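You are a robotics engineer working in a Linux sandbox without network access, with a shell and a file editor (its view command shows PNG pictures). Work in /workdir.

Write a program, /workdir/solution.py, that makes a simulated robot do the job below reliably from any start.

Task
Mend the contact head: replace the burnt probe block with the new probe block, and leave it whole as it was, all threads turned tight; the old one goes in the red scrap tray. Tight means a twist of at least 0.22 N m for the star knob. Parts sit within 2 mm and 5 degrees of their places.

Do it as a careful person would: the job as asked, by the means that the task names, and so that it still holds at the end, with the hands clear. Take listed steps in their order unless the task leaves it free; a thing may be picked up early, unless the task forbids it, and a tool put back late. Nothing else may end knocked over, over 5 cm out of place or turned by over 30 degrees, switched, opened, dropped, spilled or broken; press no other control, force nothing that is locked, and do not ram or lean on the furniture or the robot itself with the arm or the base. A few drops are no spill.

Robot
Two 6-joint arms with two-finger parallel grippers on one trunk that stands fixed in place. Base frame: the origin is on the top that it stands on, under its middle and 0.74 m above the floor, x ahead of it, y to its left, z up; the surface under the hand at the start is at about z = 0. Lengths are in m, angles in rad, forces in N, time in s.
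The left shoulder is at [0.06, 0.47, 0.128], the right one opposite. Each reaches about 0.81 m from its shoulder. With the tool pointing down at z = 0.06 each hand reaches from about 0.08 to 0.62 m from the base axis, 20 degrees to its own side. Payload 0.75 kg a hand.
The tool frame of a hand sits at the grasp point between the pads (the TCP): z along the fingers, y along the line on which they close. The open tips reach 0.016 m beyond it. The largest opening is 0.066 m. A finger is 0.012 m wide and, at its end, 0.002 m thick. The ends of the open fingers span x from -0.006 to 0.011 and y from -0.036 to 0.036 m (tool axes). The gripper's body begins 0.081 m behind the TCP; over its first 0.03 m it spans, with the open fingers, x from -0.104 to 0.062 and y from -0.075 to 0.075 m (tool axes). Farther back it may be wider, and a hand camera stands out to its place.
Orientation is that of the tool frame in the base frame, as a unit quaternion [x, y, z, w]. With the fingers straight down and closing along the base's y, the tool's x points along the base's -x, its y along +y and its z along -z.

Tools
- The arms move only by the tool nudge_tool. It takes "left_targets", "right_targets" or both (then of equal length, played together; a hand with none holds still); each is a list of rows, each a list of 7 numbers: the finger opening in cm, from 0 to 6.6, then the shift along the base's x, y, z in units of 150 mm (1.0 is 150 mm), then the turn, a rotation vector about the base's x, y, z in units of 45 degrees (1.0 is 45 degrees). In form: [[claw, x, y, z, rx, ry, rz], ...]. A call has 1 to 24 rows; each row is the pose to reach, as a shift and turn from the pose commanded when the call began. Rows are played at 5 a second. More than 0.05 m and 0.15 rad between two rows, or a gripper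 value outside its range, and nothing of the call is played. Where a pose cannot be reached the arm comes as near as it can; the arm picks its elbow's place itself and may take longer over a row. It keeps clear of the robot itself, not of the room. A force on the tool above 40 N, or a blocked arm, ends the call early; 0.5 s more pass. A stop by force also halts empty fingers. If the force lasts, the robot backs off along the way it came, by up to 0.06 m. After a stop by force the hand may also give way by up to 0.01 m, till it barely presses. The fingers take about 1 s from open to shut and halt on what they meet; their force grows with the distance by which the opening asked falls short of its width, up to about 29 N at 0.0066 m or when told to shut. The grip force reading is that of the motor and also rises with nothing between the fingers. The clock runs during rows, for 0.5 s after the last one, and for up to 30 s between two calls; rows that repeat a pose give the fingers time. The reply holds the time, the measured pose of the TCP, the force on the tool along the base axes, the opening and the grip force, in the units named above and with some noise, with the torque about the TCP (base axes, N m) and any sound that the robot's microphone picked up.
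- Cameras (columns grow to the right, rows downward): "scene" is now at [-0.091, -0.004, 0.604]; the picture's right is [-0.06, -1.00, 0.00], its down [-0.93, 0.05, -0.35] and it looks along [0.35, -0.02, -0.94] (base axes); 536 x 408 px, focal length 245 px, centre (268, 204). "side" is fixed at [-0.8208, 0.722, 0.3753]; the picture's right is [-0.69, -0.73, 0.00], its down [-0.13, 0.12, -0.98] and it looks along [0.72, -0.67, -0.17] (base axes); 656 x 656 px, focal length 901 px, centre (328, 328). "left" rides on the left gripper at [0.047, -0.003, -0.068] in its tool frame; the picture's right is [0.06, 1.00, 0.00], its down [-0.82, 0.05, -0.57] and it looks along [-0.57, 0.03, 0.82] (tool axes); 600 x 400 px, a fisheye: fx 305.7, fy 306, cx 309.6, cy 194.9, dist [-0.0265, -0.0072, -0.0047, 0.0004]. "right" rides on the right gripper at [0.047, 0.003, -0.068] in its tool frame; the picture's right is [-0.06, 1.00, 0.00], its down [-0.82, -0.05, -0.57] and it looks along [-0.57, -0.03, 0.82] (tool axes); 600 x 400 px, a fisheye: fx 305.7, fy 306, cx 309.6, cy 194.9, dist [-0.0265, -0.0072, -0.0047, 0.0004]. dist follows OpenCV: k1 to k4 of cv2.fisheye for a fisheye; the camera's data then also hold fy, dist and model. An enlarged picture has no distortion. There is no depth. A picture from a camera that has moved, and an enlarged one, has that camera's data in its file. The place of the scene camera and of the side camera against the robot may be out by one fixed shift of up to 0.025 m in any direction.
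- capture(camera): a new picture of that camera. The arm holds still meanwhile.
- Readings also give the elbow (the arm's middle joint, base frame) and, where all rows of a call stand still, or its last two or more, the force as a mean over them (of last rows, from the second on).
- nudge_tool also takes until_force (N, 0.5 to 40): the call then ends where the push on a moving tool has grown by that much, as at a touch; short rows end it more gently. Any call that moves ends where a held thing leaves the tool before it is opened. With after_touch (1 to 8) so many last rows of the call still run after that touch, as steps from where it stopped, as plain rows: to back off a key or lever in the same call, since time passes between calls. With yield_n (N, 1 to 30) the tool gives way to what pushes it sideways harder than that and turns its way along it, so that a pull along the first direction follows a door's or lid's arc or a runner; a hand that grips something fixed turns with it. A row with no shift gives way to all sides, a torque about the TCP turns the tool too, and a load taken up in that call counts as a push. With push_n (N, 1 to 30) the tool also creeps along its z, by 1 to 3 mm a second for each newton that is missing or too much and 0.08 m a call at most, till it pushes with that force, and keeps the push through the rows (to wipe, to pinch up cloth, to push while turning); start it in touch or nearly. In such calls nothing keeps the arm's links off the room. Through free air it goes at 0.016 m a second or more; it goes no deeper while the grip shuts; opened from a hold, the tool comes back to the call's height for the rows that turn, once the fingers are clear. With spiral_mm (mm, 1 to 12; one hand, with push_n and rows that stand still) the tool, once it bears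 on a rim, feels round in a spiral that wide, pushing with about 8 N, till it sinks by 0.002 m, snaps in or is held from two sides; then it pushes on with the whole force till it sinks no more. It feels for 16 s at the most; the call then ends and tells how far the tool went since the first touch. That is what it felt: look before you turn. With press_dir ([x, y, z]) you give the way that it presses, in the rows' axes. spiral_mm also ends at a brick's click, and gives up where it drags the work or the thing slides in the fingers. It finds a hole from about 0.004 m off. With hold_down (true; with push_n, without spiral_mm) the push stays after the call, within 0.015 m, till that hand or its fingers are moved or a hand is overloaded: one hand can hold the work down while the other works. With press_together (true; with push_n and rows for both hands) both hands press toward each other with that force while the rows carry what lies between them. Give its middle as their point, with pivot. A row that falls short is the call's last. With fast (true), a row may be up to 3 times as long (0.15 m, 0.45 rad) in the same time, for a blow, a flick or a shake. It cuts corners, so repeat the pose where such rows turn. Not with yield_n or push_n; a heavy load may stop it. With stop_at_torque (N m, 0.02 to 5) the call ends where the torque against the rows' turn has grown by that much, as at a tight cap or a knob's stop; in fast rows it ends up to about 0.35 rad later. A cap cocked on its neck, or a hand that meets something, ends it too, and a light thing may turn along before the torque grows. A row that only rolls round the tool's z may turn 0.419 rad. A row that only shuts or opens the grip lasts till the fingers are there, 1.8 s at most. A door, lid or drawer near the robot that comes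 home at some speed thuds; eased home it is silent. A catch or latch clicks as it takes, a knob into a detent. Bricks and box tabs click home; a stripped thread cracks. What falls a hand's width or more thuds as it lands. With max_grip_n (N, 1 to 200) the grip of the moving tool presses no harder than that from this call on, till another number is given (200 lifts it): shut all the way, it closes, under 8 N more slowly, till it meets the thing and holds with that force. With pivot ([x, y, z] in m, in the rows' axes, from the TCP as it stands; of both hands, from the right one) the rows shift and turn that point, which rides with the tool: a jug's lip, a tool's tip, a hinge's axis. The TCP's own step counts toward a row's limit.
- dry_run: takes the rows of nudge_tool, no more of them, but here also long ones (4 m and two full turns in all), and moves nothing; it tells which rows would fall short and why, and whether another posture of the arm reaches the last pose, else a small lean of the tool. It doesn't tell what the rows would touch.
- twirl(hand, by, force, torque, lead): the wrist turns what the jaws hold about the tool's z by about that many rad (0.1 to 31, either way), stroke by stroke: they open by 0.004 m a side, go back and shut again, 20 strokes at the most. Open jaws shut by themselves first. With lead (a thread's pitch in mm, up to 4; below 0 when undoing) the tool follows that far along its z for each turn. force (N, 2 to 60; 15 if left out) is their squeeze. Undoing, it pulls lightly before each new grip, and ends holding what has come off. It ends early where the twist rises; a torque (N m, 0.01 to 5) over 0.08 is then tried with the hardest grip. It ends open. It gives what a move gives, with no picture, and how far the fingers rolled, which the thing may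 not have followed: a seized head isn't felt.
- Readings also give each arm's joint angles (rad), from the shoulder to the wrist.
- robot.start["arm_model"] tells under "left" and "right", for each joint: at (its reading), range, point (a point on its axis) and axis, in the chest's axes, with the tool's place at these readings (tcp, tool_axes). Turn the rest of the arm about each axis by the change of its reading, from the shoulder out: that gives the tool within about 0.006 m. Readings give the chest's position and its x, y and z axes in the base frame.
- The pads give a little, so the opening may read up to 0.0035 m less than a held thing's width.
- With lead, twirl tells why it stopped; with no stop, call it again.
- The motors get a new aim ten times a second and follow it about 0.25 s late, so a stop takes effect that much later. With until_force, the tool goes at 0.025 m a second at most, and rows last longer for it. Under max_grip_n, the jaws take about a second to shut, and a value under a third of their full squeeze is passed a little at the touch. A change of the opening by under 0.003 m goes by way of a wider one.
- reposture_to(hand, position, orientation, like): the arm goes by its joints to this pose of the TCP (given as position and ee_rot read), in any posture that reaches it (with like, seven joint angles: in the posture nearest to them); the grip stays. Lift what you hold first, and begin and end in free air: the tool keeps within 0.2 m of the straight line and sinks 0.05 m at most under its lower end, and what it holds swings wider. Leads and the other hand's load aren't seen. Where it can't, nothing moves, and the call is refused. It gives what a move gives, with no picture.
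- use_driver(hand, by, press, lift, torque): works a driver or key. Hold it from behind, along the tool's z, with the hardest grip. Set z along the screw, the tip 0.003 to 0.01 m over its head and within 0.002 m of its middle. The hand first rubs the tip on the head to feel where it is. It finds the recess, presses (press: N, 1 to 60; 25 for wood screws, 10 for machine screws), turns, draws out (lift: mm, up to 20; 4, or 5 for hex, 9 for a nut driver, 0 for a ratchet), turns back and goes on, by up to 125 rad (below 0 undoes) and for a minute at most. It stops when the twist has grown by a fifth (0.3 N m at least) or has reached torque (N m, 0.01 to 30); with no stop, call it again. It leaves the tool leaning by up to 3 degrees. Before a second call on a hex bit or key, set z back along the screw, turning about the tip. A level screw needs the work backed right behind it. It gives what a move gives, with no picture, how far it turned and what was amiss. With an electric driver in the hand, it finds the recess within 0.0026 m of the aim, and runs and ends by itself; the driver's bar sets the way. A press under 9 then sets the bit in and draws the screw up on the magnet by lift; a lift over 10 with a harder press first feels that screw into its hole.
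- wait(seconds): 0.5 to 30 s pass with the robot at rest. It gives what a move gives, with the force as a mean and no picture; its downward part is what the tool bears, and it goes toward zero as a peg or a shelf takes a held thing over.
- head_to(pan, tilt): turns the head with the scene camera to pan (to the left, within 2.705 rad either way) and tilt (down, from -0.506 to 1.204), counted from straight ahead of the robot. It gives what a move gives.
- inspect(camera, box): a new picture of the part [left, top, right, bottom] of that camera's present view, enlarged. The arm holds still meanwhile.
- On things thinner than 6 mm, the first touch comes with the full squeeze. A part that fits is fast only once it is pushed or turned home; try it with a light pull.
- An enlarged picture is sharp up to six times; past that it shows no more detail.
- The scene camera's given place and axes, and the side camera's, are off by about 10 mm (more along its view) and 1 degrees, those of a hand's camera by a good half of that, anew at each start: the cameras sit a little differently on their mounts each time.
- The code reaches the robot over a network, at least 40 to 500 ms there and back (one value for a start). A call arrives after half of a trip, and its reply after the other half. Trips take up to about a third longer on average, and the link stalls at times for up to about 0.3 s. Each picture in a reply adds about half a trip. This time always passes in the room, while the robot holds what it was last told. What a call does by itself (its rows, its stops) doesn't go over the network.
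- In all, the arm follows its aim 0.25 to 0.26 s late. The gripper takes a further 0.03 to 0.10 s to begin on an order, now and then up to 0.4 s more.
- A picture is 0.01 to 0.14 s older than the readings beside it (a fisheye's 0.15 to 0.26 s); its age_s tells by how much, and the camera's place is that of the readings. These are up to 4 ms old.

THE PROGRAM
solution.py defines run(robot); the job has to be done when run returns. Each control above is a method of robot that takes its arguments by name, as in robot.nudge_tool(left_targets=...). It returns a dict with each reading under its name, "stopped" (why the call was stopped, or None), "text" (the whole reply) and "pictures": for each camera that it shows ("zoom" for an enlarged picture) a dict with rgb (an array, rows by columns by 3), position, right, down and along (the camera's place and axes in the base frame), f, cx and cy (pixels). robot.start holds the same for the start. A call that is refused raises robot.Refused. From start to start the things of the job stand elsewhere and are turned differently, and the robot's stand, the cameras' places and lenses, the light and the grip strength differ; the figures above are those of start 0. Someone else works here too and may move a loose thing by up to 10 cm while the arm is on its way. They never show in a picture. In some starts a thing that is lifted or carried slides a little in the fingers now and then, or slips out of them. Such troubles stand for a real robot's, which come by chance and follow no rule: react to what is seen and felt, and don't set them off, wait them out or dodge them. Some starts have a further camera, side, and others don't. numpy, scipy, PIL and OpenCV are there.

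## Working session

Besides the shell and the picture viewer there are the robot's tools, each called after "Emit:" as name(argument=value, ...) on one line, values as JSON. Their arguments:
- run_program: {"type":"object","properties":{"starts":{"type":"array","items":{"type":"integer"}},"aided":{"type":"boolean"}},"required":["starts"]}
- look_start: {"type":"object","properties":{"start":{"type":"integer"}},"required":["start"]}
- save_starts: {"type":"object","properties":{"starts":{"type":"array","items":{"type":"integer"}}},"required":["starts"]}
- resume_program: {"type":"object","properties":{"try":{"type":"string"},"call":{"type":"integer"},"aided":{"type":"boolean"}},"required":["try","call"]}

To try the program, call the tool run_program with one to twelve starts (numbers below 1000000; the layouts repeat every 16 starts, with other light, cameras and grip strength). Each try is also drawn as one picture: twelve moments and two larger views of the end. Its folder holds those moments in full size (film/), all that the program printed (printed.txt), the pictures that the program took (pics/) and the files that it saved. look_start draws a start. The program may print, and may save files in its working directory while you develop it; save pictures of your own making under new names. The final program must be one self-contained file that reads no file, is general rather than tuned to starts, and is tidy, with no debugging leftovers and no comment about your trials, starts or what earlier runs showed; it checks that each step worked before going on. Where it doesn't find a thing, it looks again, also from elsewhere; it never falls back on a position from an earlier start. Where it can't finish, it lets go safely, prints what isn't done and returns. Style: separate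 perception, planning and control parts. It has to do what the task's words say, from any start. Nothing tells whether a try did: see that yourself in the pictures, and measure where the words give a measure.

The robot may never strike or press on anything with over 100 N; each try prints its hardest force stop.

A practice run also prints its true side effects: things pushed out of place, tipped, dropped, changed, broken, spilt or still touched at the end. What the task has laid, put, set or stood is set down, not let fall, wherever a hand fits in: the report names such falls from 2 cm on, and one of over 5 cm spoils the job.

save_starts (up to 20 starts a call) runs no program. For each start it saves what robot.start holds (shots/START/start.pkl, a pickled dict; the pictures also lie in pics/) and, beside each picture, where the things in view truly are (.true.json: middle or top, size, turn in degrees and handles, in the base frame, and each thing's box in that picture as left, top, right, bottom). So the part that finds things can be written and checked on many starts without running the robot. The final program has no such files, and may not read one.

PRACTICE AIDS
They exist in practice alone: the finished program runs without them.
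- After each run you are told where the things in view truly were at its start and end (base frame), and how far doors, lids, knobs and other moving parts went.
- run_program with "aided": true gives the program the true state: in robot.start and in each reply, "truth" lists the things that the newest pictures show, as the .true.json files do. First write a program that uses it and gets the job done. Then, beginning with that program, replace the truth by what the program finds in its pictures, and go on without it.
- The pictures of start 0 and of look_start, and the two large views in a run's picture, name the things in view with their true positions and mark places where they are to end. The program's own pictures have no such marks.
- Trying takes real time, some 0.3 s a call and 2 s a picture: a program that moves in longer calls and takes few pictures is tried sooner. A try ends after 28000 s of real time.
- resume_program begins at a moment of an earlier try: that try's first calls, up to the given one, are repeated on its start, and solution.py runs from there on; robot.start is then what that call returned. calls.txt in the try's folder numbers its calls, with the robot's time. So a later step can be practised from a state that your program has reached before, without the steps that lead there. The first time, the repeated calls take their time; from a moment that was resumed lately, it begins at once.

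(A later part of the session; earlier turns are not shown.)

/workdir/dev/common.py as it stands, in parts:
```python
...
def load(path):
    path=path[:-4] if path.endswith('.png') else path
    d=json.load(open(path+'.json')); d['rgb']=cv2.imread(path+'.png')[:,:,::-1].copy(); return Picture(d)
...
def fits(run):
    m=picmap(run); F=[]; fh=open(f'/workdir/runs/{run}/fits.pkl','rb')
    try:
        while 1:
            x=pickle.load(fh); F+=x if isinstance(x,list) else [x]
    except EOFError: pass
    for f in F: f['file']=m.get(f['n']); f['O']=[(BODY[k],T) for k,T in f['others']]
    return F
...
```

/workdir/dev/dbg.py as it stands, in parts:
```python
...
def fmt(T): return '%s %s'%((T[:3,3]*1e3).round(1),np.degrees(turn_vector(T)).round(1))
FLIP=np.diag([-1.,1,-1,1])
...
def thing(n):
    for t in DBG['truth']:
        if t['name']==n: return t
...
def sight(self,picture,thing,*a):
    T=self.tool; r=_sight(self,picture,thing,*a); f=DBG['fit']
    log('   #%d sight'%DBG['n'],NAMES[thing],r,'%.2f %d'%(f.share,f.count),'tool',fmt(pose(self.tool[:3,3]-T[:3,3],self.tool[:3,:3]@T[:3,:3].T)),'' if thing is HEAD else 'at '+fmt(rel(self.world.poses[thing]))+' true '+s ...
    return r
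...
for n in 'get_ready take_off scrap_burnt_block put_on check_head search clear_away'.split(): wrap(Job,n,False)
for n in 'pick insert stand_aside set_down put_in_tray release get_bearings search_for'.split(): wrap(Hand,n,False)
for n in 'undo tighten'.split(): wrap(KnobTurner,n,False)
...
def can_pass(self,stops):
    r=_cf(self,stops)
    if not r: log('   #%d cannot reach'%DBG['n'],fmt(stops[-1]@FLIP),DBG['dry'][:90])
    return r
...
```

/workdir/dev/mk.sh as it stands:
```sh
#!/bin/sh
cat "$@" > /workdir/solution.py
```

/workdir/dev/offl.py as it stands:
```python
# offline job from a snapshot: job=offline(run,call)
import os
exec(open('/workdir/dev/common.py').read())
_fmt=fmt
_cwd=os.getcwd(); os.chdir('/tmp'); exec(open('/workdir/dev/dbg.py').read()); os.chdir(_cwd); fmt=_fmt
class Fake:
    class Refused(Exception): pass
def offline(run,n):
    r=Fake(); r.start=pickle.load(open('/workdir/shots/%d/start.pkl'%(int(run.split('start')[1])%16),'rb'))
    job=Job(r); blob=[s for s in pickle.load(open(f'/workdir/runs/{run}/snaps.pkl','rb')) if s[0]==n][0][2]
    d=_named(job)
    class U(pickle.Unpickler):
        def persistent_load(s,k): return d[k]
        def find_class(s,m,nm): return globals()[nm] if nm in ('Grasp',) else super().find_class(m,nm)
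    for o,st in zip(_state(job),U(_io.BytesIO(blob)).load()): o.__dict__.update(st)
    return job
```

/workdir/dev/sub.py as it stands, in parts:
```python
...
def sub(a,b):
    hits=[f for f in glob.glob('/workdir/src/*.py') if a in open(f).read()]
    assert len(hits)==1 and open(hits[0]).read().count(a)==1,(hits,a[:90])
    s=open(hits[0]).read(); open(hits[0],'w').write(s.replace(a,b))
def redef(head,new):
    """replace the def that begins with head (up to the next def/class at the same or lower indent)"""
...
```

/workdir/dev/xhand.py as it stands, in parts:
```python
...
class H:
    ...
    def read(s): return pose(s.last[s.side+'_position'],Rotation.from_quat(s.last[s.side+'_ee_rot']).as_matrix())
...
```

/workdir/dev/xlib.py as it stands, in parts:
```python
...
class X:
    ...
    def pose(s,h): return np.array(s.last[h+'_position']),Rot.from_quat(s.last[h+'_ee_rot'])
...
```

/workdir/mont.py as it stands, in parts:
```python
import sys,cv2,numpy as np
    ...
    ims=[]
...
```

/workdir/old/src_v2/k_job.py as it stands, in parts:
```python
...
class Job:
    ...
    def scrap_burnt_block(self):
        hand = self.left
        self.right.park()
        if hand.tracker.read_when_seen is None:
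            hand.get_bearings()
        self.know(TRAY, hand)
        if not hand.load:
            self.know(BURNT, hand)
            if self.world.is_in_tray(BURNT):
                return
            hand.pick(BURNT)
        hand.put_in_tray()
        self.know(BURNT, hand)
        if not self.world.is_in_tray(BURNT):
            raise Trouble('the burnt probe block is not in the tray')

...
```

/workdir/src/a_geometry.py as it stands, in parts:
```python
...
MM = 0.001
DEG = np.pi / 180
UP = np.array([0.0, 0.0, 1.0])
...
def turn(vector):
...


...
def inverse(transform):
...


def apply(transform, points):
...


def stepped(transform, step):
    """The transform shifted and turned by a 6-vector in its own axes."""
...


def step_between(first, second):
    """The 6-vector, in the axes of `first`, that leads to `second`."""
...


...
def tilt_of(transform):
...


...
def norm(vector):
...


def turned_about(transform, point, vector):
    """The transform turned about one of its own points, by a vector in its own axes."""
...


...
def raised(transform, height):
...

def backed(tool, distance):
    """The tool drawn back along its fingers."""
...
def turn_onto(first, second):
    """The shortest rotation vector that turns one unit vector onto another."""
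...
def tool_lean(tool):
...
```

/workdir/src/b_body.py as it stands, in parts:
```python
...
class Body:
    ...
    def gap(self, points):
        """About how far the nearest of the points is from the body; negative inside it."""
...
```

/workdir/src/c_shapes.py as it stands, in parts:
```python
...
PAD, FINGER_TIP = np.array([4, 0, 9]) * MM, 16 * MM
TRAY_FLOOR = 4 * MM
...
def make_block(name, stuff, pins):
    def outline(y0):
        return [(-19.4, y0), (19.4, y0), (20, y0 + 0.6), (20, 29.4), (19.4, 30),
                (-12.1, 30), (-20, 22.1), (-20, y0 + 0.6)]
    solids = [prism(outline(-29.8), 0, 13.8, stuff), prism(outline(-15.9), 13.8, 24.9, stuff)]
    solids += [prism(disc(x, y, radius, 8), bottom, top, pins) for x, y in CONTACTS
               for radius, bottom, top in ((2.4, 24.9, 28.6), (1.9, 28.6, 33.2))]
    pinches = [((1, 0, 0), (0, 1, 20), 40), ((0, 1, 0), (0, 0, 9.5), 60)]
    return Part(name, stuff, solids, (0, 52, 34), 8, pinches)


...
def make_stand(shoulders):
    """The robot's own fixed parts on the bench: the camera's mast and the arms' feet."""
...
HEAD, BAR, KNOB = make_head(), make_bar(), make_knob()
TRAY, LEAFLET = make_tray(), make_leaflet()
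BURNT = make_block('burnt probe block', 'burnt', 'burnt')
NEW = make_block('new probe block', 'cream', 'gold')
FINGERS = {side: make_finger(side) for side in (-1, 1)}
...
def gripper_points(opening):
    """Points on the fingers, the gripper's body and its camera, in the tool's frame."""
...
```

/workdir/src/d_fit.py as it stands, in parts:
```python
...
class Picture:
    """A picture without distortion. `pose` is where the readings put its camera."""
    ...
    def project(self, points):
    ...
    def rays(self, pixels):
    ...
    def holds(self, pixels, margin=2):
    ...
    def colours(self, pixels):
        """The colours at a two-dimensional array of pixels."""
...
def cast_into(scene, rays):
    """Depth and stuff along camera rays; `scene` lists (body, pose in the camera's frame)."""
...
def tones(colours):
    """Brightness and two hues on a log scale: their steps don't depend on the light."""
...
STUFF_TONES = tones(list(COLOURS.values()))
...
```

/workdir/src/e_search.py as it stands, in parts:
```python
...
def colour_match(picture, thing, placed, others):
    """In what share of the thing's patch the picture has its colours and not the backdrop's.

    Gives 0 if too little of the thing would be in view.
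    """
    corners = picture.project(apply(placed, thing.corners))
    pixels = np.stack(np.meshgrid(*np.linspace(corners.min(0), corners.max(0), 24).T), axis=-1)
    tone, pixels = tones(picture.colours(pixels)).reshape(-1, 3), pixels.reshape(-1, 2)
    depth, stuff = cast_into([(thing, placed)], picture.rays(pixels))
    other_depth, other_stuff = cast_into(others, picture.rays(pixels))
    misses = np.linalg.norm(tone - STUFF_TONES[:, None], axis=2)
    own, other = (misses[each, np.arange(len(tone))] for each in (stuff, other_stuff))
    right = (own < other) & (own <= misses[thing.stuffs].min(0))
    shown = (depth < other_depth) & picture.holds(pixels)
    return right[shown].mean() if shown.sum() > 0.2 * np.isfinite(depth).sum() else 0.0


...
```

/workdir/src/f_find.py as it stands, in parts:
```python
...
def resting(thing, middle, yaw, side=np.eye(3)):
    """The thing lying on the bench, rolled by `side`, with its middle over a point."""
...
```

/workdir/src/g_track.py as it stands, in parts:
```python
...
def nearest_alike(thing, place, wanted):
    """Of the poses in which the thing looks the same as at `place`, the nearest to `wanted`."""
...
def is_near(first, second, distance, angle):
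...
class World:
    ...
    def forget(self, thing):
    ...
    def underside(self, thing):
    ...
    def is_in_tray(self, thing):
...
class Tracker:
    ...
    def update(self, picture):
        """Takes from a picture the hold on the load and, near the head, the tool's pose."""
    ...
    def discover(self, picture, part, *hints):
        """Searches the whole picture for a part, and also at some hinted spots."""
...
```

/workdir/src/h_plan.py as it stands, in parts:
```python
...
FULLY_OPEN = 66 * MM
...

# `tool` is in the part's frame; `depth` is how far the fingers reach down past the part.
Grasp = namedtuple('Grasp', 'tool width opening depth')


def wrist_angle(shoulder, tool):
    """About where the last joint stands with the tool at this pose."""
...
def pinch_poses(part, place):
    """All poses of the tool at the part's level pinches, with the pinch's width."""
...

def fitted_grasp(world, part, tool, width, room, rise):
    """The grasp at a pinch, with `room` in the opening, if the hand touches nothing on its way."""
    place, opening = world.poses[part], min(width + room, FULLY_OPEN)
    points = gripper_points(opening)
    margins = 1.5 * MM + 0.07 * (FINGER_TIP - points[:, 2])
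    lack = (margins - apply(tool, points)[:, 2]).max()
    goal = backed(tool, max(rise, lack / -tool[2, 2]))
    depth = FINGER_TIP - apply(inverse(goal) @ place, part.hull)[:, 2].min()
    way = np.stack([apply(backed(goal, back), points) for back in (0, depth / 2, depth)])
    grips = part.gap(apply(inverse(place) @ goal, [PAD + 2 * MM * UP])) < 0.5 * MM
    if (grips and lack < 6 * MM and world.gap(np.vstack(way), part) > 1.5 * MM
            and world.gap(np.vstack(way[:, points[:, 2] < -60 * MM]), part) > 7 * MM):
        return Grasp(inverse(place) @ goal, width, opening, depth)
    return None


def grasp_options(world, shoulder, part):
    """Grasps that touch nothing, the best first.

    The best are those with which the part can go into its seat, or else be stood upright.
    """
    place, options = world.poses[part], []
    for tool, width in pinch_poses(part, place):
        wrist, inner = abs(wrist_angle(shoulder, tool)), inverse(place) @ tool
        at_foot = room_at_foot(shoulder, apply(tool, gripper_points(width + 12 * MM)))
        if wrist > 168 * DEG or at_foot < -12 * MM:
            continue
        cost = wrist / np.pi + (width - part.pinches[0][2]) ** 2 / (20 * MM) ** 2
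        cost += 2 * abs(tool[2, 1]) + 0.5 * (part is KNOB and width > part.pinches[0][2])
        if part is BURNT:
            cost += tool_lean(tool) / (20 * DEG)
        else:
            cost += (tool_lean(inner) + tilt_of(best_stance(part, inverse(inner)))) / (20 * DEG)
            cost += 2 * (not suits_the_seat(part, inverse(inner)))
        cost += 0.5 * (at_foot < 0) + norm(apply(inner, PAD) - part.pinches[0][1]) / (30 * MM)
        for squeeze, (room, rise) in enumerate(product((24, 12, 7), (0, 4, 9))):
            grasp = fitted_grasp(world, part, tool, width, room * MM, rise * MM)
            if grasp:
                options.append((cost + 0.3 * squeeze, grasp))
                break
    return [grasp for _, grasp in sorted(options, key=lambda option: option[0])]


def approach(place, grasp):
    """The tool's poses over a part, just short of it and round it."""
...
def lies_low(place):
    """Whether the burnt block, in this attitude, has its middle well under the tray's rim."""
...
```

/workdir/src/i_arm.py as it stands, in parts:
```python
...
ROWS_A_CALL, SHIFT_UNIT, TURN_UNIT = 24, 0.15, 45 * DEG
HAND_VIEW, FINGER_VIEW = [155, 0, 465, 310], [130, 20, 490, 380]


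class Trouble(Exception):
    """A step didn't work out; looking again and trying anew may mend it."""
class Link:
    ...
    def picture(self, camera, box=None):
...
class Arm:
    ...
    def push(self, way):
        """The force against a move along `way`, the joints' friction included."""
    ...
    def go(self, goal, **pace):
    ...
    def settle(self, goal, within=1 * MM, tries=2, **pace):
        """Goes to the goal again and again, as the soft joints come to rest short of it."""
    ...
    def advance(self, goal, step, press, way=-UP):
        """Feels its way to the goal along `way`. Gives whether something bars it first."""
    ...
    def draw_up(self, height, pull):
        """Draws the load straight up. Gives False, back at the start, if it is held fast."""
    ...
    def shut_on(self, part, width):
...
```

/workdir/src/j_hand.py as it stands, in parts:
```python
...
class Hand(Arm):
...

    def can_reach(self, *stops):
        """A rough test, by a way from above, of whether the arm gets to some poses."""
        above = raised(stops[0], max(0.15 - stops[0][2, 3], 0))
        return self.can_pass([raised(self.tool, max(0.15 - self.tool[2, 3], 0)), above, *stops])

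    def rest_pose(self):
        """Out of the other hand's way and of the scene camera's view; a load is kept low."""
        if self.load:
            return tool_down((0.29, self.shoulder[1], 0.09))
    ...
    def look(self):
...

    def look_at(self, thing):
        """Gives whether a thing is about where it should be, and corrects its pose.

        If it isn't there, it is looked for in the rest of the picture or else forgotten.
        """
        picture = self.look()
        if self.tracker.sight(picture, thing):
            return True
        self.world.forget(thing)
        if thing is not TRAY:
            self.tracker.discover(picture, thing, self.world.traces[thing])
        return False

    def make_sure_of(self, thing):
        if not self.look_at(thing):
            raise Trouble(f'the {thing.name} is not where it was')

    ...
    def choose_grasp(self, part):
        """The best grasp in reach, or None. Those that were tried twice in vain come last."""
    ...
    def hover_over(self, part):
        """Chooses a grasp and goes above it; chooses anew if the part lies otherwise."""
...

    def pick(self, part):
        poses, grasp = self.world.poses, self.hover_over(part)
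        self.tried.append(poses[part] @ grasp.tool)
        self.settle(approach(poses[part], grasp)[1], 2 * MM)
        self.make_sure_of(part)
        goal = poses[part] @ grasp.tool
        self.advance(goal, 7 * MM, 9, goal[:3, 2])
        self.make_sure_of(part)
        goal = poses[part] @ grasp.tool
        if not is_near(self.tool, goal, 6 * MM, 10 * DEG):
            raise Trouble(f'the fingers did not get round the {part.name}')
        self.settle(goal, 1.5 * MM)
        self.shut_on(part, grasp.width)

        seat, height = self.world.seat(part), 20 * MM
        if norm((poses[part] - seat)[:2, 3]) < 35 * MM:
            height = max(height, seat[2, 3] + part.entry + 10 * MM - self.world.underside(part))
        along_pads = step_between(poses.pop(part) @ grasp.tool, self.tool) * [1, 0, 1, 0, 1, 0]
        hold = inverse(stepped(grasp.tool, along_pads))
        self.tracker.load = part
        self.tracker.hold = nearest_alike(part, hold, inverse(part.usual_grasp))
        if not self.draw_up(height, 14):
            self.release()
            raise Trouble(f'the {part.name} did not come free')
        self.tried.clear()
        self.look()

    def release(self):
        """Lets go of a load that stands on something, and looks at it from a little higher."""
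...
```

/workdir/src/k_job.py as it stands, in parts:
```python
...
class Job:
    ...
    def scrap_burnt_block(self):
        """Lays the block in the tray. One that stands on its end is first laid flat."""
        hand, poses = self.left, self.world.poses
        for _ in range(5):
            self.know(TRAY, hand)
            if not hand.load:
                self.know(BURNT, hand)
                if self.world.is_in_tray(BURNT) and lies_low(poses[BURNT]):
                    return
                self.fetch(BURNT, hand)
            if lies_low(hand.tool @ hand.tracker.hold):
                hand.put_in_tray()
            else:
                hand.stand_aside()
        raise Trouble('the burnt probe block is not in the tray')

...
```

```bash
cd /workdir; dev/mk.sh src/*.py; cat > /tmp/t.py <<'E'
exec(open('/workdir/dev/offl.py').read())
job=offline('028_start44',367); w=job.world; sh=job.right.shoulder
P=w.poses[BAR]; print(fmt(P),'leaflet',fmt(w.poses[LEAFLET]), 'gap', w.gap(apply(P,BAR.points),BAR))
for tool,width in pinch_poses(BAR,P):
    wr=wrist_angle(sh,tool)/DEG
    pts=gripper_points(width+7*MM); 
    g=w.gap(apply(tool,pts),BAR); gb=w.gap(apply(tool,pts[pts[:,2]<-0.06]),BAR)
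    print('%4.0f lean %3.0f w%2.0f gap %5.1f body %5.1f low %5.1f'%(wr,tool_lean(tool)/DEG,width*1e3,g*1e3,gb*1e3,apply(tool,pts)[:,2].min()*1e3), fitted_grasp(w,BAR,tool,width,7*MM,0) is not None)
E
python3 /tmp/t.py | head -40
```

```text
[377.7 -88.9  14. ] [ 11.64 -89.65   9.39] leaflet [ 390.9 -102.     6.9] [0.36 0.87 7.07] gap 0.007061628430524547
 -54 lean   0 w12 gap  -6.3 body  -6.3 low   6.6 False
 -53 lean  12 w12 gap  -3.3 body  -3.3 low   5.7 False
 -54 lean  12 w12 gap -11.5 body -11.5 low   5.7 False
 -53 lean  24 w12 gap  -7.7 body  -7.7 low   5.2 False
 -54 lean  24 w12 gap -18.2 body -18.2 low   5.2 False
 -53 lean  36 w12 gap -13.9 body -13.9 low   5.0 False
 -54 lean  36 w12 gap -26.2 body -26.2 low   5.0 False
 126 lean   0 w12 gap  -7.1 body  -7.1 low   6.6 False
 125 lean  12 w12 gap -13.0 body -13.0 low   5.7 False
 126 lean  12 w12 gap  -3.2 body  -3.2 low   5.7 False
 125 lean  24 w12 gap -20.5 body -20.5 low   5.2 False
 126 lean  24 w12 gap  -6.9 body  -6.9 low   5.2 False
 125 lean  36 w12 gap -29.0 body -29.0 low   5.0 False
 126 lean  36 w12 gap -12.3 body -12.3 low   5.0 False
 -51 lean   0 w12 gap  -3.4 body  -3.4 low   7.3 False
 -51 lean  12 w12 gap  -0.3 body  -0.3 low   6.4 False
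 -51 lean  12 w12 gap  -8.6 body  -8.6 low   6.4 False
 -51 lean  24 w12 gap  -4.8 body  -4.8 low   5.8 False
 -51 lean  24 w12 gap -15.3 body -15.3 low   5.8 False
 -50 lean  36 w12 gap -11.0 body -11.0 low   5.7 False
 -52 lean  36 w12 gap -23.2 body -23.2 low   5.7 False
 128 lean   0 w12 gap  -4.1 body  -4.1 low   7.3 False
 128 lean  12 w12 gap -10.1 body -10.1 low   6.4 False
 129 lean  12 w12 gap  -0.3 body  -0.3 low   6.4 False
 128 lean  24 w12 gap -17.5 body -17.5 low   5.8 False
 129 lean  24 w12 gap  -3.9 body  -3.9 low   5.8 False
 128 lean  36 w12 gap -26.1 body -26.1 low   5.7 False
 129 lean  36 w12 gap  -9.3 body  -9.3 low   5.7 False
```

```bash
cd /workdir; cat dev/sub.py; cat > dev/cm.py <<'E'
exec(open('/workdir/dev/common.py').read())
import glob
BY=dict(head=HEAD,tray=TRAY,bar=BAR,knob=KNOB,new=NEW,burnt=BURNT,leaflet=LEAFLET); BY.update(FINGERS)
def records(pat):
    for f in sorted(glob.glob(pat)):
        with open(f,'rb') as h:
            while True:
                try: r=pickle.load(h)
                except Exception: break
                if 'jpg' in r and r.get('truth') and r['count']>=45 and r['share']>=.55: r['run']=f.split('/')[-2]; yield r
def pic(r):
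    p=Picture.__new__(Picture); p.rgb=cv2.imdecode(np.frombuffer(r['jpg'],np.uint8),1); p.smooth=cv2.GaussianBlur(p.rgb.astype(np.float32),(0,0),.7)
    p.focal,p.centre,p.pose=r['pic']['f'],r['pic']['c'],r['pic']['pose']; return p
def cm2(picture, thing, placed, others,k):
    corners = picture.project(apply(placed, thing.corners))
    pixels = np.stack(np.meshgrid(*np.linspace(corners.min(0), corners.max(0), 24).T), axis=-1)
    tone, pixels = tones(picture.colours(pixels)).reshape(-1, 3), pixels.reshape(-1, 2)
    depth, stuff = cast_into([(thing, placed)], picture.rays(pixels))
    other_depth, other_stuff = cast_into(others, picture.rays(pixels))
    d=tone - STUFF_TONES[:, None]; d[...,0]=np.maximum(d[...,0],k*d[...,0])
    misses = np.linalg.norm(d, axis=2)
    own, other = (misses[each, np.arange(len(tone))] for each in (stuff, other_stuff))
    right = (own < other) & (own <= misses[thing.stuffs].min(0))
    shown = (depth < other_depth) & picture.holds(pixels)
    return right[shown].mean() if shown.sum() > 0.2 * np.isfinite(depth).sum() else 0.0
stand=make_stand([np.array([.06,.47,.128]),np.array([.06,-.47,.128])])
rows=[]
for r in records('/workdir/runs/02[6-9]*/fits.pkl'):
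    th=BY[r['thing']]; P=r['camera']@r['placed']; t=r['truth']
    d=norm((apply(P,th.middle)-t['centre'])[:2]); dt=abs(tilt_of(P)/DEG-t['tilt'])
    if th is BAR: dt=min(dt,abs(180-tilt_of(P)/DEG-t['tilt']))
    o=[(BY[n],T) for n,T in r['others']]+[(stand,T) for T in r['stand']]; p=pic(r)
    rows.append((r['run'],r['n'],r['thing'],'ok' if d<.025 and dt<15 else 'pose' if d<.04 else 'FALSE',r['share'],r['count'],[cm2(p,th,r['placed'],o,k) for k in (1,.5,.3)]))
for kind in ('ok','pose','FALSE'):
    R=[x for x in rows if x[3]==kind]; print(kind,len(R),[sum(x[4]+x[6][k]>1.5 for x in R) for k in range(3)])
    for x in R:
        if kind=='FALSE' or min(x[4]+m for m in x[6])<=1.5 and kind=='ok': print('  ',*x[:3],'%.2f %d'%x[4:6],np.round(x[6],2))
E
python3 dev/cm.py
```

```text
import glob
def sub(a,b):
    hits=[f for f in glob.glob('/workdir/src/*.py') if a in open(f).read()]
    assert len(hits)==1 and open(hits[0]).read().count(a)==1,(hits,a[:90])
    s=open(hits[0]).read(); open(hits[0],'w').write(s.replace(a,b))
def redef(head,new):
    """replace the def that begins with head (up to the next def/class at the same or lower indent)"""
    import re
    hits=[f for f in glob.glob('/workdir/src/*.py') if head in open(f).read()]
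    assert len(hits)==1 and open(hits[0]).read().count(head)==1,(hits,head)
    s=open(hits[0]).read(); i=s.index(head); i=s.rfind('\n',0,i)+1; ind=len(s[i:])-len(s[i:].lstrip(' '))
    m=re.compile(r'\n\n+(?= {0,%d}\S)'%ind).search(s,i); j=m.start() if m else len(s.rstrip('\n'))
    open(hits[0],'w').write(s[:i]+new.strip('\n')+s[j:])Traceback (most recent call last):
  File "/workdir/dev/cm.py", line 30, in <module>
    d=norm((apply(P,th.middle)-t['centre'])[:2]); dt=abs(tilt_of(P)/DEG-t['tilt'])
                               ~^^^^^^^^^^
KeyError: 'centre'
```

```bash
cd /workdir; sed -i "s/and r.get('truth') and/and 'centre' in (r.get('truth') or {}) and/" dev/cm.py; python3 dev/cm.py
```

```text
ok 255 [np.int64(246), np.int64(253), np.int64(250)]
   026_start35 549 knob 0.69 62 [0.94 0.76 0.74]
   026_start37 587 knob 0.66 72 [0.99 0.92 0.73]
   028_start38 433 new 0.65 237 [0.6  0.88 0.91]
   028_start38 433 new 0.66 240 [0.61 0.89 0.91]
   028_start38 450 new 0.71 258 [0.66 0.9  0.92]
   028_start38 450 new 0.71 257 [0.66 0.9  0.92]
   028_start38 467 new 0.67 242 [0.6  0.89 0.91]
   028_start38 483 new 0.70 255 [0.63 0.89 0.91]
   028_start38 499 new 0.68 246 [0.65 0.9  0.91]
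   028_start38 499 new 0.68 246 [0.65 0.89 0.92]
   028_start41 227 bar 0.85 171 [0.63 0.64 0.64]
   028_start42 743 knob 0.78 112 [0.88 0.79 0.71]
   028_start46 551 knob 0.96 100 [0.85 0.84 0.45]
pose 19 [np.int64(17), np.int64(16), np.int64(15)]
FALSE 5 [np.int64(0), np.int64(0), np.int64(0)]
   026_start33 355 bar 1.00 48 [0. 0. 0.]
   026_start33 464 bar 1.00 49 [0. 0. 0.]
   026_start33 569 bar 1.00 46 [0. 0. 0.]
   026_start33 680 bar 1.00 46 [0. 0. 0.]
   026_start33 897 bar 1.00 52 [0. 0. 0.]
```

```bash
cd /workdir; python3 - <<'E'
s=open('dev/cm.py').read()
s=s.replace("""d=tone - STUFF_TONES[:, None]; d[...,0]=np.maximum(d[...,0],k*d[...,0])
    misses = np.linalg.norm(d, axis=2)
    own, other = (misses[each, np.arange(len(tone))] for each in (stuff, other_stuff))
""","""d=tone - STUFF_TONES[:, None]; other=np.linalg.norm(tone-STUFF_TONES[other_stuff],axis=1); d[...,0]=np.maximum(d[...,0],k*d[...,0])
    misses = np.linalg.norm(d, axis=2)
    own = misses[stuff, np.arange(len(tone))]
""")
open('dev/cm.py','w').write(s)
E
python3 dev/cm.py
```

```text
ok 255 [np.int64(246), np.int64(254), np.int64(254)]
   028_start38 433 new 0.65 237 [0.6  0.95 0.95]
   028_start38 433 new 0.66 240 [0.61 0.95 0.95]
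   028_start38 450 new 0.71 258 [0.66 0.96 0.96]
   028_start38 450 new 0.71 257 [0.66 0.96 0.96]
   028_start38 467 new 0.67 242 [0.6  0.96 0.95]
   028_start38 483 new 0.70 255 [0.63 0.96 0.96]
   028_start38 499 new 0.68 246 [0.65 0.96 0.96]
   028_start38 499 new 0.68 246 [0.65 0.96 0.96]
   028_start41 227 bar 0.85 171 [0.63 0.64 0.64]
pose 19 [np.int64(17), np.int64(17), np.int64(17)]
FALSE 5 [np.int64(0), np.int64(0), np.int64(0)]
   026_start33 355 bar 1.00 48 [0. 0. 0.]
   026_start33 464 bar 1.00 49 [0. 0. 0.]
   026_start33 569 bar 1.00 46 [0. 0. 0.]
   026_start33 680 bar 1.00 46 [0. 0. 0.]
   026_start33 897 bar 1.00 52 [0. 0. 0.]
```

```bash
cd /workdir; cp -r src old/src_v3; python3 - <<'E'
exec(open('/workdir/dev/sub.py').read())
sub('''    Gives 0 if too little of the thing would be in view.
''','''    The thing may lie in shade. Gives 0 if too little of it would be in view.
''')
sub('''    misses = np.linalg.norm(tone - STUFF_TONES[:, None], axis=2)
    own, other = (misses[each, np.arange(len(tone))] for each in (stuff, other_stuff))
''','''    other = np.linalg.norm(tone - STUFF_TONES[other_stuff], axis=1)
    misses = tone - STUFF_TONES[:, None]
    misses = np.linalg.norm(np.maximum(misses, misses * [0.5, 1, 1]), axis=2)
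    own = misses[stuff, np.arange(len(tone))]
''')
sub('''    pinches = [((1, 0, 0), (0, 1, 20), 40), ((0, 1, 0), (0, 0, 9.5), 60)]
''','''    pinches = [((1, 0, 0), (0, y, z), 40) for y, z in ((1, 20), (16, 12), (-18, 7))]
    pinches += [((0, 1, 0), (0, 0, 9.5), 60)]
''')
# canted grasps
sub('''# `tool` is in the part's frame; `depth` is how far the fingers reach down past the part.
Grasp = namedtuple('Grasp', 'tool width opening depth')
''','''# `tool` is in the part's frame; `depth` is how far the fingers reach down past the part;
# `cant` is the angle by which the pads stand askew to it, till they shut and tip it.
Grasp = namedtuple('Grasp', 'tool width opening depth cant')
''')
redef('def fitted_grasp','''
def fitted_grasp(world, part, tool, width, cant, room, rise):
    """The grasp at a pinch, with `room` in the opening, if the hand touches nothing on its way."""
    place, opening = world.poses[part], min(width + room, FULLY_OPEN)
    tool, points = turned_about(tool, PAD, (cant, 0, 0)), gripper_points(opening)
    margins = 3 * MM + 0.06 * (FINGER_TIP - points[:, 2])
    lack = (margins - apply(tool, points)[:, 2]).max()
    goal = backed(tool, max(rise, lack / -tool[2, 2]))
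    depth = FINGER_TIP - apply(inverse(goal) @ place, part.hull)[:, 2].min()
    way = np.stack([apply(backed(goal, back), points) for back in (0, depth / 2, depth)])
    grips = part.gap(apply(inverse(place) @ goal, [PAD + 2 * MM * UP])) < 0.5 * MM
    if (grips and lack < 7.5 * MM and world.gap(np.vstack(way), part) > 1.5 * MM
            and world.gap(np.vstack(way[:, points[:, 2] < -60 * MM]), part) > 7 * MM):
        return Grasp(inverse(place) @ goal, width, opening, depth, cant)
    return None
''')
sub('''        for squeeze, (room, rise) in enumerate(product((24, 12, 7), (0, 4, 9))):
            grasp = fitted_grasp(world, part, tool, width, room * MM, rise * MM)
''','''        for squeeze, (cant, room, rise) in enumerate(makeshifts):
            grasp = fitted_grasp(world, part, tool, width, cant * DEG, room * MM, rise * MM)
''')
sub('''    place, options = world.poses[part], []
    for tool, width in pinch_poses(part, place):
''','''    place, options = world.poses[part], []
    makeshifts = [*product([0], (24, 12, 7), (0, 4, 9)), *product((14, -14), [11], (0, 4))]
    for tool, width in pinch_poses(part, place):
''')
sub('''HAND_VIEW, FINGER_VIEW = [155, 0, 465, 310], [130, 20, 490, 380]
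''','''HAND_VIEW, FINGER_VIEW, WIDE_VIEW = [155, 0, 465, 310], [130, 20, 490, 380], [110, 0, 510, 400]
''')
redef('    def look_at','''
    def look_at(self, thing):
        """Gives whether a thing is about where it should be, and corrects its pose.

        If it isn't there, it is looked for in the rest of a wider picture or else forgotten.
        """
        if self.tracker.sight(self.look(), thing):
            return True
        picture = self.link.picture(self.side, WIDE_VIEW)
        if self.tracker.sight(picture, thing):
            return True
        self.world.forget(thing)
        if thing is not TRAY:
            self.tracker.discover(picture, thing, self.world.traces[thing])
        return False
''')
redef('    def can_reach','''
    def can_reach(self, *stops):
        """A rough test, by a way from above, of whether the arm gets to some poses."""
        above = raised(stops[0], max(0.15 - stops[0][2, 3], 0))
        stretched = norm((self.tool[:3, 3] - self.shoulder)[:2]) > 0.5
        rise = 0 if stretched else max(0.15 - self.tool[2, 3], 0)
        return self.can_pass([raised(self.tool, rise), above, *stops])
''')
redef('    def pick(self','''
    def reach_round(self, part, grasp):
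        """Brings the open fingers to a grasp, but no deeper than where their tips bear."""
        poses = self.world.poses
        self.settle(approach(poses[part], grasp)[1], 2 * MM)
        self.make_sure_of(part)
        goal = poses[part] @ grasp.tool
        self.advance(goal, 7 * MM, 9, goal[:3, 2])
        press = self.push(goal[:3, 2])
        if press > 8:
            self.go(backed(self.tool, press * 0.2 * MM))
        self.make_sure_of(part)
        goal = poses[part] @ grasp.tool
        if not is_near(self.tool, goal, 6 * MM, 10 * DEG):
            raise Trouble(f'the fingers did not get round the {part.name}')
        if press > 8:
            goal = backed(goal, max(step_between(self.tool, goal)[2], 0))
        self.settle(goal, 1.5 * MM)

    def pick(self, part):
        poses, grasp = self.world.poses, self.hover_over(part)
        self.tried.append(poses[part] @ grasp.tool)
        self.reach_round(part, grasp)
        self.shut_on(part, grasp.width)

        seat, height = self.world.seat(part), 20 * MM
        if norm((poses[part] - seat)[:2, 3]) < 35 * MM:
            height = max(height, seat[2, 3] + part.entry + 10 * MM - self.world.underside(part))
        along_pads = step_between(poses.pop(part) @ grasp.tool, self.tool) * [1, 0, 1, 0, 1, 0]
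        hold = inverse(turned_about(stepped(grasp.tool, along_pads), PAD, (-grasp.cant, 0, 0)))
        self.tracker.load = part
        self.tracker.hold = nearest_alike(part, hold, inverse(part.usual_grasp))
        if not self.draw_up(height, 14):
            self.release()
            raise Trouble(f'the {part.name} did not come free')
        self.tried.clear()
        self.look()
''')
sub('''        """Lays the block in the tray. One that stands on its end is first laid flat."""
''','''        """Lays the block in the tray. One that stands on its end is laid flat if it can be."""
''')
sub('''                if self.world.is_in_tray(BURNT) and lies_low(poses[BURNT]):
                    return
''','''                if self.world.is_in_tray(BURNT):
                    if lies_low(poses[BURNT]) or hand.choose_grasp(BURNT) is None:
                        return
''')
E
dev/mk.sh src/*.py; cat > /tmp/t.py <<'E'
exec(open('/workdir/dev/offl.py').read())
import time
for run,n,part,side in (('028_start44',367,BAR,'right'),('028_start41',None,BURNT,'left'),('028_start43',None,BAR,'right')):
    S=pickle.load(open(f'/workdir/runs/{run}/snaps.pkl','rb')); 
    if n is None: n=[s[0] for s in S if s[1]==(3 if part is BURNT else 5)][-1 if part is BURNT else 0]
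    job=offline(run,n); w=job.world; sh=getattr(job,side).shoulder
    if part is BURNT: w.poses[BURNT]=raised(resting(BURNT,w.poses[TRAY][:3,3]+[.029,-.02,0],-6*DEG,turn(turn_onto(np.array([0,1.,0]),UP))),TRAY_FLOOR)
    t=time.time(); G=grasp_options(w,sh,part); print(run,n,len(G),'%.1fs'%(time.time()-t))
    for g in G[:3]: print('  ',fmt(w.poses[part]@g.tool@FLIP),np.round(g[1:],3))
E
python3 /tmp/t.py
```

```text
028_start44 367 22 1.5s
   [370.4 -94.   18.8] [-42.47  13.19 103.28] [0.012 0.023 0.043 0.244]
   [370.6 -95.2  20.6] [-31.75   4.37 103.98] [0.012 0.023 0.037 0.244]
   [371.1 -96.9  21.6] [-20.97  -4.32 103.81] [0.012 0.023 0.03  0.244]
028_start41 329 28 0.5s
   [207.4 175.9  47.8] [  0.   0. -96.] [0.04  0.064 0.032 0.   ]
   [208.2 183.9  58.8] [  0.   0. -96.] [0.04  0.064 0.021 0.   ]
   [207.1 173.3  46.7] [ 10.05   9.05 -95.61] [0.04  0.064 0.032 0.   ]
028_start43 431 18 0.3s
   [  39.  -208.7   19. ] [ 0.    0.   90.09] [0.026 0.05  0.009 0.   ]
   [  39.  -208.7   19. ] [ 0.    0.   90.09] [0.026 0.05  0.009 0.   ]
   [  39.  -206.6   18.9] [-9.43  9.42 89.73] [0.026 0.05  0.016 0.   ]
```

```bash
cd /workdir; sed -i "s/for n in 'pick insert/for n in 'reach_round pick insert/" dev/dbg.py; dev/mk.sh src/*.py dev/dbg.py dev/drop.py; python3 -c "import ast;ast.parse(open('solution.py').read())"
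```

```text
(no output)
```

Emit:
run_program(starts=[38,40,41,44,47,48,49,50], aided=true)

```text
start 38: the program ran to its end; ended at 1105 s after 1140 calls; force stops 0; side effects: none; picture: runs/029_start38/film.png
truly, at the start (base frame, m): new probe block middle [0.304, -0.006, 0.017], turned -11.0 degrees; clamp bar middle [0.18, -0.077, 0.054], turned -90.0 degrees; star knob middle [0.18, -0.074, 0.073], turned -90.0 degrees; burnt probe block middle [0.18, -0.022, 0.051], turned -90.0 degrees; scrap tray top [0.175, 0.2, 0.004], turned -90.0 degrees; leaflet middle [0.484, -0.122, 0.133], turned -87.0 degrees; red scrap tray middle [0.175, 0.2, 0.018], turned -90.0 degrees
truly, at the end (base frame, m): new probe block middle [0.18, -0.022, 0.051], turned -90.0 degrees; clamp bar middle [0.18, -0.077, 0.054], turned -90.0 degrees; star knob middle [0.18, -0.074, 0.072], turned 111.0 degrees; burnt probe block middle [0.178, 0.193, 0.021], turned -130.0 degrees; scrap tray top [0.178, 0.192, 0.004], turned -89.0 degrees; red scrap tray middle [0.178, 0.192, 0.018], turned -89.0 degrees; leaflet middle [0.484, -0.122, 0.133], turned -88.0 degrees
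the clamp bar slipped out of the fingers
the burnt probe block slipped out of the fingers
the burnt probe block slipped out of the fingers
the new probe block slipped out of the fingers
the clamp bar slipped out of the fingers
the star knob is tight at about 0.40 N m
the contact head is mended

start 40: the program ran to its end; ended at 1293 s after 976 calls; force stops 0; side effects: none; picture: runs/029_start40/film.png
truly, at the start (base frame, m): new probe block middle [0.103, -0.296, 0.017], turned -143.0 degrees; clamp bar middle [0.18, -0.077, 0.054], turned -90.0 degrees; star knob middle [0.18, -0.074, 0.073], turned -90.0 degrees; burnt probe block middle [0.18, -0.022, 0.051], turned -90.0 degrees; scrap tray top [0.175, 0.2, 0.004], turned -90.0 degrees; leaflet middle [0.475, -0.08, 0.133], turned -83.0 degrees; red scrap tray middle [0.175, 0.2, 0.018], turned -90.0 degrees
truly, at the end (base frame, m): new probe block middle [0.18, -0.022, 0.051], turned -89.0 degrees; clamp bar middle [0.18, -0.077, 0.054], turned -90.0 degrees; star knob middle [0.18, -0.074, 0.072], turned -5.0 degrees; burnt probe block middle [0.176, 0.197, 0.021], turned -90.0 degrees; scrap tray top [0.175, 0.2, 0.004], turned -90.0 degrees; red scrap tray middle [0.175, 0.2, 0.018], turned -90.0 degrees; leaflet middle [0.475, -0.08, 0.133], turned -83.0 degrees
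the star knob slipped out of the fingers
the clamp bar slipped out of the fingers
the burnt probe block slipped out of the fingers
the new probe block slipped out of the fingers
the star knob slipped out of the fingers
the fingers did not get round the star knob
the star knob is tight at about 0.42 N m
the contact head is mended

start 41: the program ran to its end; ended at 962 s after 871 calls; force stops 0; side effects: ch burnt was dropped, not set down; picture: runs/029_start41/film.png
truly, at the start (base frame, m): new probe block middle [0.066, -0.182, 0.017], turned 173.0 degrees; clamp bar middle [0.18, -0.077, 0.054], turned -90.0 degrees; star knob middle [0.18, -0.074, 0.073], turned -90.0 degrees; burnt probe block middle [0.18, -0.022, 0.051], turned -90.0 degrees; scrap tray top [0.175, 0.2, 0.004], turned -90.0 degrees; leaflet middle [0.424, -0.177, 0.133], turned -96.0 degrees; red scrap tray middle [0.175, 0.2, 0.018], turned -90.0 degrees
truly, at the end (base frame, m): new probe block middle [0.18, -0.022, 0.051], turned -90.0 degrees; clamp bar middle [0.18, -0.077, 0.054], turned -90.0 degrees; star knob middle [0.18, -0.074, 0.072], turned 175.0 degrees; burnt probe block middle [0.172, 0.24, 0.021], turned 84.0 degrees; scrap tray top [0.175, 0.201, 0.004], turned -90.0 degrees; leaflet middle [0.424, -0.177, 0.133], turned -96.0 degrees; red scrap tray middle [0.175, 0.201, 0.018], turned -90.0 degrees
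the star knob slipped out of the fingers
the clamp bar slipped out of the fingers
the burnt probe block slipped out of the fingers
the new probe block is not where it was
the right arm was stopped: a pose was out of its reach
the right arm was stopped: a pose was out of its reach
the new probe block slipped out of the fingers
the clamp bar slipped out of the fingers
the star knob is tight at about 0.42 N m
the contact head is mended

start 44: the program ran to its end; ended at 1208 s after 803 calls; force stops 0; side effects: none; picture: runs/029_start44/film.png
truly, at the start (base frame, m): new probe block middle [0.092, -0.225, 0.017], turned -25.0 degrees; clamp bar middle [0.18, -0.077, 0.054], turned -90.0 degrees; star knob middle [0.18, -0.074, 0.073], turned -90.0 degrees; burnt probe block middle [0.18, -0.022, 0.051], turned -90.0 degrees; scrap tray top [0.175, 0.2, 0.004], turned -90.0 degrees; leaflet middle [0.487, -0.09, 0.133], turned -84.0 degrees; red scrap tray middle [0.175, 0.2, 0.018], turned -90.0 degrees
truly, at the end (base frame, m): new probe block middle [0.18, -0.022, 0.051], turned -90.0 degrees; clamp bar middle [0.18, -0.077, 0.054], turned -90.0 degrees; star knob middle [0.18, -0.074, 0.072], turned -23.0 degrees; burnt probe block middle [0.147, 0.226, 0.024], turned 175.0 degrees; scrap tray top [0.174, 0.199, 0.004], turned -90.0 degrees; red scrap tray middle [0.174, 0.199, 0.018], turned -90.0 degrees; leaflet middle [0.487, -0.09, 0.133], turned -84.0 degrees
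the star knob slipped out of the fingers
the clamp bar slipped out of the fingers
the burnt probe block slipped out of the fingers
the fingers did not get round the clamp bar
the star knob slipped out of the fingers
the star knob is tight at about 0.45 N m
the contact head is mended

start 47: the program ran to its end; ended at 684 s after 504 calls; force stops 0; side effects: none; picture: runs/029_start47/film.png
truly, at the start (base frame, m): new probe block middle [0.171, -0.224, 0.017], turned -87.0 degrees; clamp bar middle [0.13, -0.077, 0.054], turned -90.0 degrees; star knob middle [0.13, -0.074, 0.073], turned -90.0 degrees; burnt probe block middle [0.13, -0.022, 0.051], turned -90.0 degrees; scrap tray top [0.125, 0.2, 0.004], turned -90.0 degrees; leaflet middle [0.365, 0.068, 0.133], turned -98.0 degrees; red scrap tray middle [0.125, 0.2, 0.018], turned -90.0 degrees
truly, at the end (base frame, m): new probe block middle [0.13, -0.022, 0.051], turned -90.0 degrees; clamp bar middle [0.346, -0.178, 0.006], turned 147.0 degrees; star knob middle [0.07, -0.209, 0.013], turned 31.0 degrees; burnt probe block middle [0.126, 0.198, 0.021], turned -89.0 degrees; scrap tray top [0.125, 0.2, 0.004], turned -90.0 degrees; red scrap tray middle [0.125, 0.2, 0.018], turned -90.0 degrees; leaflet middle [0.354, 0.082, 0.133], turned -101.0 degrees
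the star knob slipped out of the fingers
the new probe block slipped out of the fingers
the clamp bar slipped out of the fingers
no clear way was found for the right hand
no clear way was found for the right hand
no clear way was found for the right hand
no clear way was found for the right hand
no clear way was found for the right hand
no clear way was found for the right hand
no clear way was found for the right hand
not done: put on the clamp bar; screw on the star knob; check the head

start 48: the program ran to its end; ended at 885 s after 747 calls; force stops 0; side effects: none; picture: runs/029_start48/film.png
truly, at the start (base frame, m): new probe block middle [0.03, -0.282, 0.017], turned -54.0 degrees; clamp bar middle [0.18, -0.077, 0.054], turned -90.0 degrees; star knob middle [0.18, -0.074, 0.073], turned -90.0 degrees; burnt probe block middle [0.18, -0.022, 0.051], turned -90.0 degrees; scrap tray top [0.175, 0.2, 0.004], turned -90.0 degrees; leaflet middle [0.424, -0.088, 0.133], turned -80.0 degrees; red scrap tray middle [0.175, 0.2, 0.018], turned -90.0 degrees
truly, at the end (base frame, m): new probe block middle [0.18, -0.022, 0.051], turned -90.0 degrees; clamp bar middle [0.18, -0.077, 0.054], turned -89.0 degrees; star knob middle [0.18, -0.074, 0.072], turned 117.0 degrees; burnt probe block middle [0.177, 0.198, 0.021], turned -100.0 degrees; scrap tray top [0.175, 0.2, 0.004], turned -90.0 degrees; red scrap tray middle [0.175, 0.2, 0.018], turned -90.0 degrees; leaflet middle [0.424, -0.088, 0.133], turned -80.0 degrees
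the star knob slipped out of the fingers
the clamp bar slipped out of the fingers
the burnt probe block slipped out of the fingers
the new probe block slipped out of the fingers
the star knob slipped out of the fingers
the star knob is tight at about 0.42 N m
the contact head is mended

start 49: the program ran to its end; ended at 2739 s after 1740 calls; force stops 0; side effects: none; picture: runs/029_start49/film.png
truly, at the start (base frame, m): new probe block middle [0.116, -0.343, 0.017], turned 132.0 degrees; clamp bar middle [0.13, -0.077, 0.054], turned -90.0 degrees; star knob middle [0.13, -0.074, 0.073], turned -90.0 degrees; burnt probe block middle [0.13, -0.022, 0.051], turned -90.0 degrees; scrap tray top [0.125, 0.2, 0.004], turned -90.0 degrees; leaflet middle [0.406, 0.054, 0.133], turned -95.0 degrees
truly, at the end (base frame, m): new probe block middle [0.13, -0.022, 0.051], turned -90.0 degrees; clamp bar middle [0.13, -0.077, 0.054], turned -90.0 degrees; star knob middle [0.13, -0.074, 0.072], turned 112.0 degrees; burnt probe block middle [0.151, 0.234, 0.021], turned -162.0 degrees; scrap tray top [0.126, 0.203, 0.004], turned -90.0 degrees; red scrap tray middle [0.126, 0.203, 0.018], turned -90.0 degrees; leaflet middle [0.406, 0.054, 0.133], turned -95.0 degrees
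the clamp bar slipped out of the fingers
the burnt probe block slipped out of the fingers
the new probe block slipped out of the fingers
the new probe block is not where it was
the clamp bar is not where it was
the clamp bar is not where it was
the clamp bar is not where it was
the fingers did not get round the clamp bar
the fingers did not get round the clamp bar
the star knob slipped out of the fingers
the star knob is tight at about 0.47 N m
the contact head is mended

start 50: the program ran to its end; ended at 958 s after 833 calls; force stops 0; side effects: none; picture: runs/029_start50/film.png
truly, at the start (base frame, m): new probe block middle [0.269, -0.108, 0.017], turned 34.0 degrees; clamp bar middle [0.18, -0.077, 0.054], turned -90.0 degrees; star knob middle [0.18, -0.074, 0.073], turned -90.0 degrees; burnt probe block middle [0.18, -0.022, 0.051], turned -90.0 degrees; scrap tray top [0.175, 0.2, 0.004], turned -90.0 degrees; leaflet middle [0.45, 0.044, 0.133], turned -85.0 degrees; red scrap tray middle [0.175, 0.2, 0.018], turned -90.0 degrees
truly, at the end (base frame, m): new probe block middle [0.18, -0.022, 0.051], turned -90.0 degrees; clamp bar middle [0.18, -0.077, 0.054], turned -90.0 degrees; star knob middle [0.18, -0.074, 0.072], turned 115.0 degrees; burnt probe block middle [0.177, 0.201, 0.021], turned -89.0 degrees; scrap tray top [0.175, 0.2, 0.004], turned -90.0 degrees; red scrap tray middle [0.175, 0.2, 0.018], turned -90.0 degrees
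the star knob slipped out of the fingers
the new probe block slipped out of the fingers
no way was found to grip the star knob
the star knob is tight at about 0.40 N m
the contact head is mended
```

```bash
cd /workdir; for r in 41 44 49; do echo == $r; grep "DROP burnt" -A12 runs/029_start$r/log.txt | grep "DROP\|recogn\|>> " | cut -c1-150; done; echo == 47; grep "DROP\|TROUBLE" runs/029_start47/log.txt | cut -c1-150 | head -8; grep -A22 "DROP clamp" runs/029_start47/log.txt | cut -c1-230 | sed 's/  */ /g'
```

```text
== 41
#267 DROP burnt probe block at [ -0.3 253.7  65.4] [-0.3 -0.1  0.2]
#269 >> scrap_burnt_block t=345 real=406
#269 >> search burnt probe block t=345 real=406
   #273 recognise burnt probe block 0.99 188 mid [175. 241.  16.] y9 t179 true [172. 240.  21.] y173 t180
#273 >> search_for burnt probe block t=348 real=413
   #279 recognise burnt probe block 0.92 171 mid [168. 239.  17.] y21 t179 true [172. 240.  21.] y173 t180
== 44
#269 DROP burnt probe block at [ -0.9 231.4  69.6] [0.  0.  0.1]
#271 >> scrap_burnt_block t=479 real=557
#271 >> search burnt probe block t=479 real=557
   #275 recognise burnt probe block 0.97 180 mid [147. 224.  19.] y-94 t90 true [147. 226.  24.] y-94 t90
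#275 >> search_for burnt probe block t=483 real=564
   #280 recognise burnt probe block 0.89 167 mid [148. 225.  24.] y-95 t89 true [147. 226.  24.] y-94 t90
== 49
#271 DROP burnt probe block at [ -1.8 251.6  69.4] [-0.   0.3 -0.1]
#273 >> scrap_burnt_block t=455 real=489
#273 >> search burnt probe block t=455 real=489
   #277 recognise burnt probe block 0.96 110 mid [157. 235.  18.] y-73 t0 true [151. 234.  21.] y-72 t0
#277 >> search_for burnt probe block t=460 real=500
   #282 recognise burnt probe block 0.93 130 mid [153. 239.  20.] y-73 t0 true [151. 234.  21.] y-72 t0
== 47
#168 DROP star knob at [ -9.4 -22.4  87.7] [ -0.1   0.1 -10.9]
#169 TROUBLE the star knob slipped out of the fingers
#388 TROUBLE the new probe block slipped out of the fingers
#477 DROP clamp bar at [ 37.3 -31.7 217.2] [ 0.3 -0.1 -9. ]
#478 TROUBLE the clamp bar slipped out of the fingers
#490 TROUBLE no clear way was found for the right hand
#492 TROUBLE no clear way was found for the right hand
#494 TROUBLE no clear way was found for the right hand
#477 DROP clamp bar at [ 37.3 -31.7 217.2] [ 0.3 -0.1 -9. ]
 #478 TEXT ['heard: thud']
#478 TROUBLE the clamp bar slipped out of the fingers
#479 SNAP step 5
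#479 >> put_on clamp bar t=651 real=744
#479 >> search clamp bar t=651 real=744
#481 travel [ 115.3 -327.6 283.3] [-1.2 -0.5 0.5] F[0.6 0.6 1.4] w19.7 g0 true [ 346. -178. 6.] y-122 t180
 #483 match 0.89 True
 #483 recognise clamp bar 0.96 188 mid [ 341. -175. 6.] y-123 t0 true [ 346. -178. 6.] y-122 t180
#483 >> search_for clamp bar t=655 real=751
#487 travel [ 46.9 -137.4 140.1] [ 0.5 -0.6 45. ] F[-0.3 -1.2 0.3] w65.8 g0 true [ 346. -178. 6.] y-122 t180
 #488 match 0.89 True
 #488 recognise clamp bar 0.99 98 mid [ 346. -173. 3.] y-123 t0 true [ 346. -178. 6.] y-122 t180
#488 >> pick clamp bar t=663 real=760
#490 TROUBLE no clear way was found for the right hand
#490 SNAP step 5
#490 >> put_on clamp bar t=668 real=764
#490 >> pick clamp bar t=668 real=764
#492 TROUBLE no clear way was found for the right hand
#492 SNAP step 5
#492 >> put_on clamp bar t=670 real=766
#492 >> pick clamp bar t=670 real=766
#494 TROUBLE no clear way was found for the right hand
```

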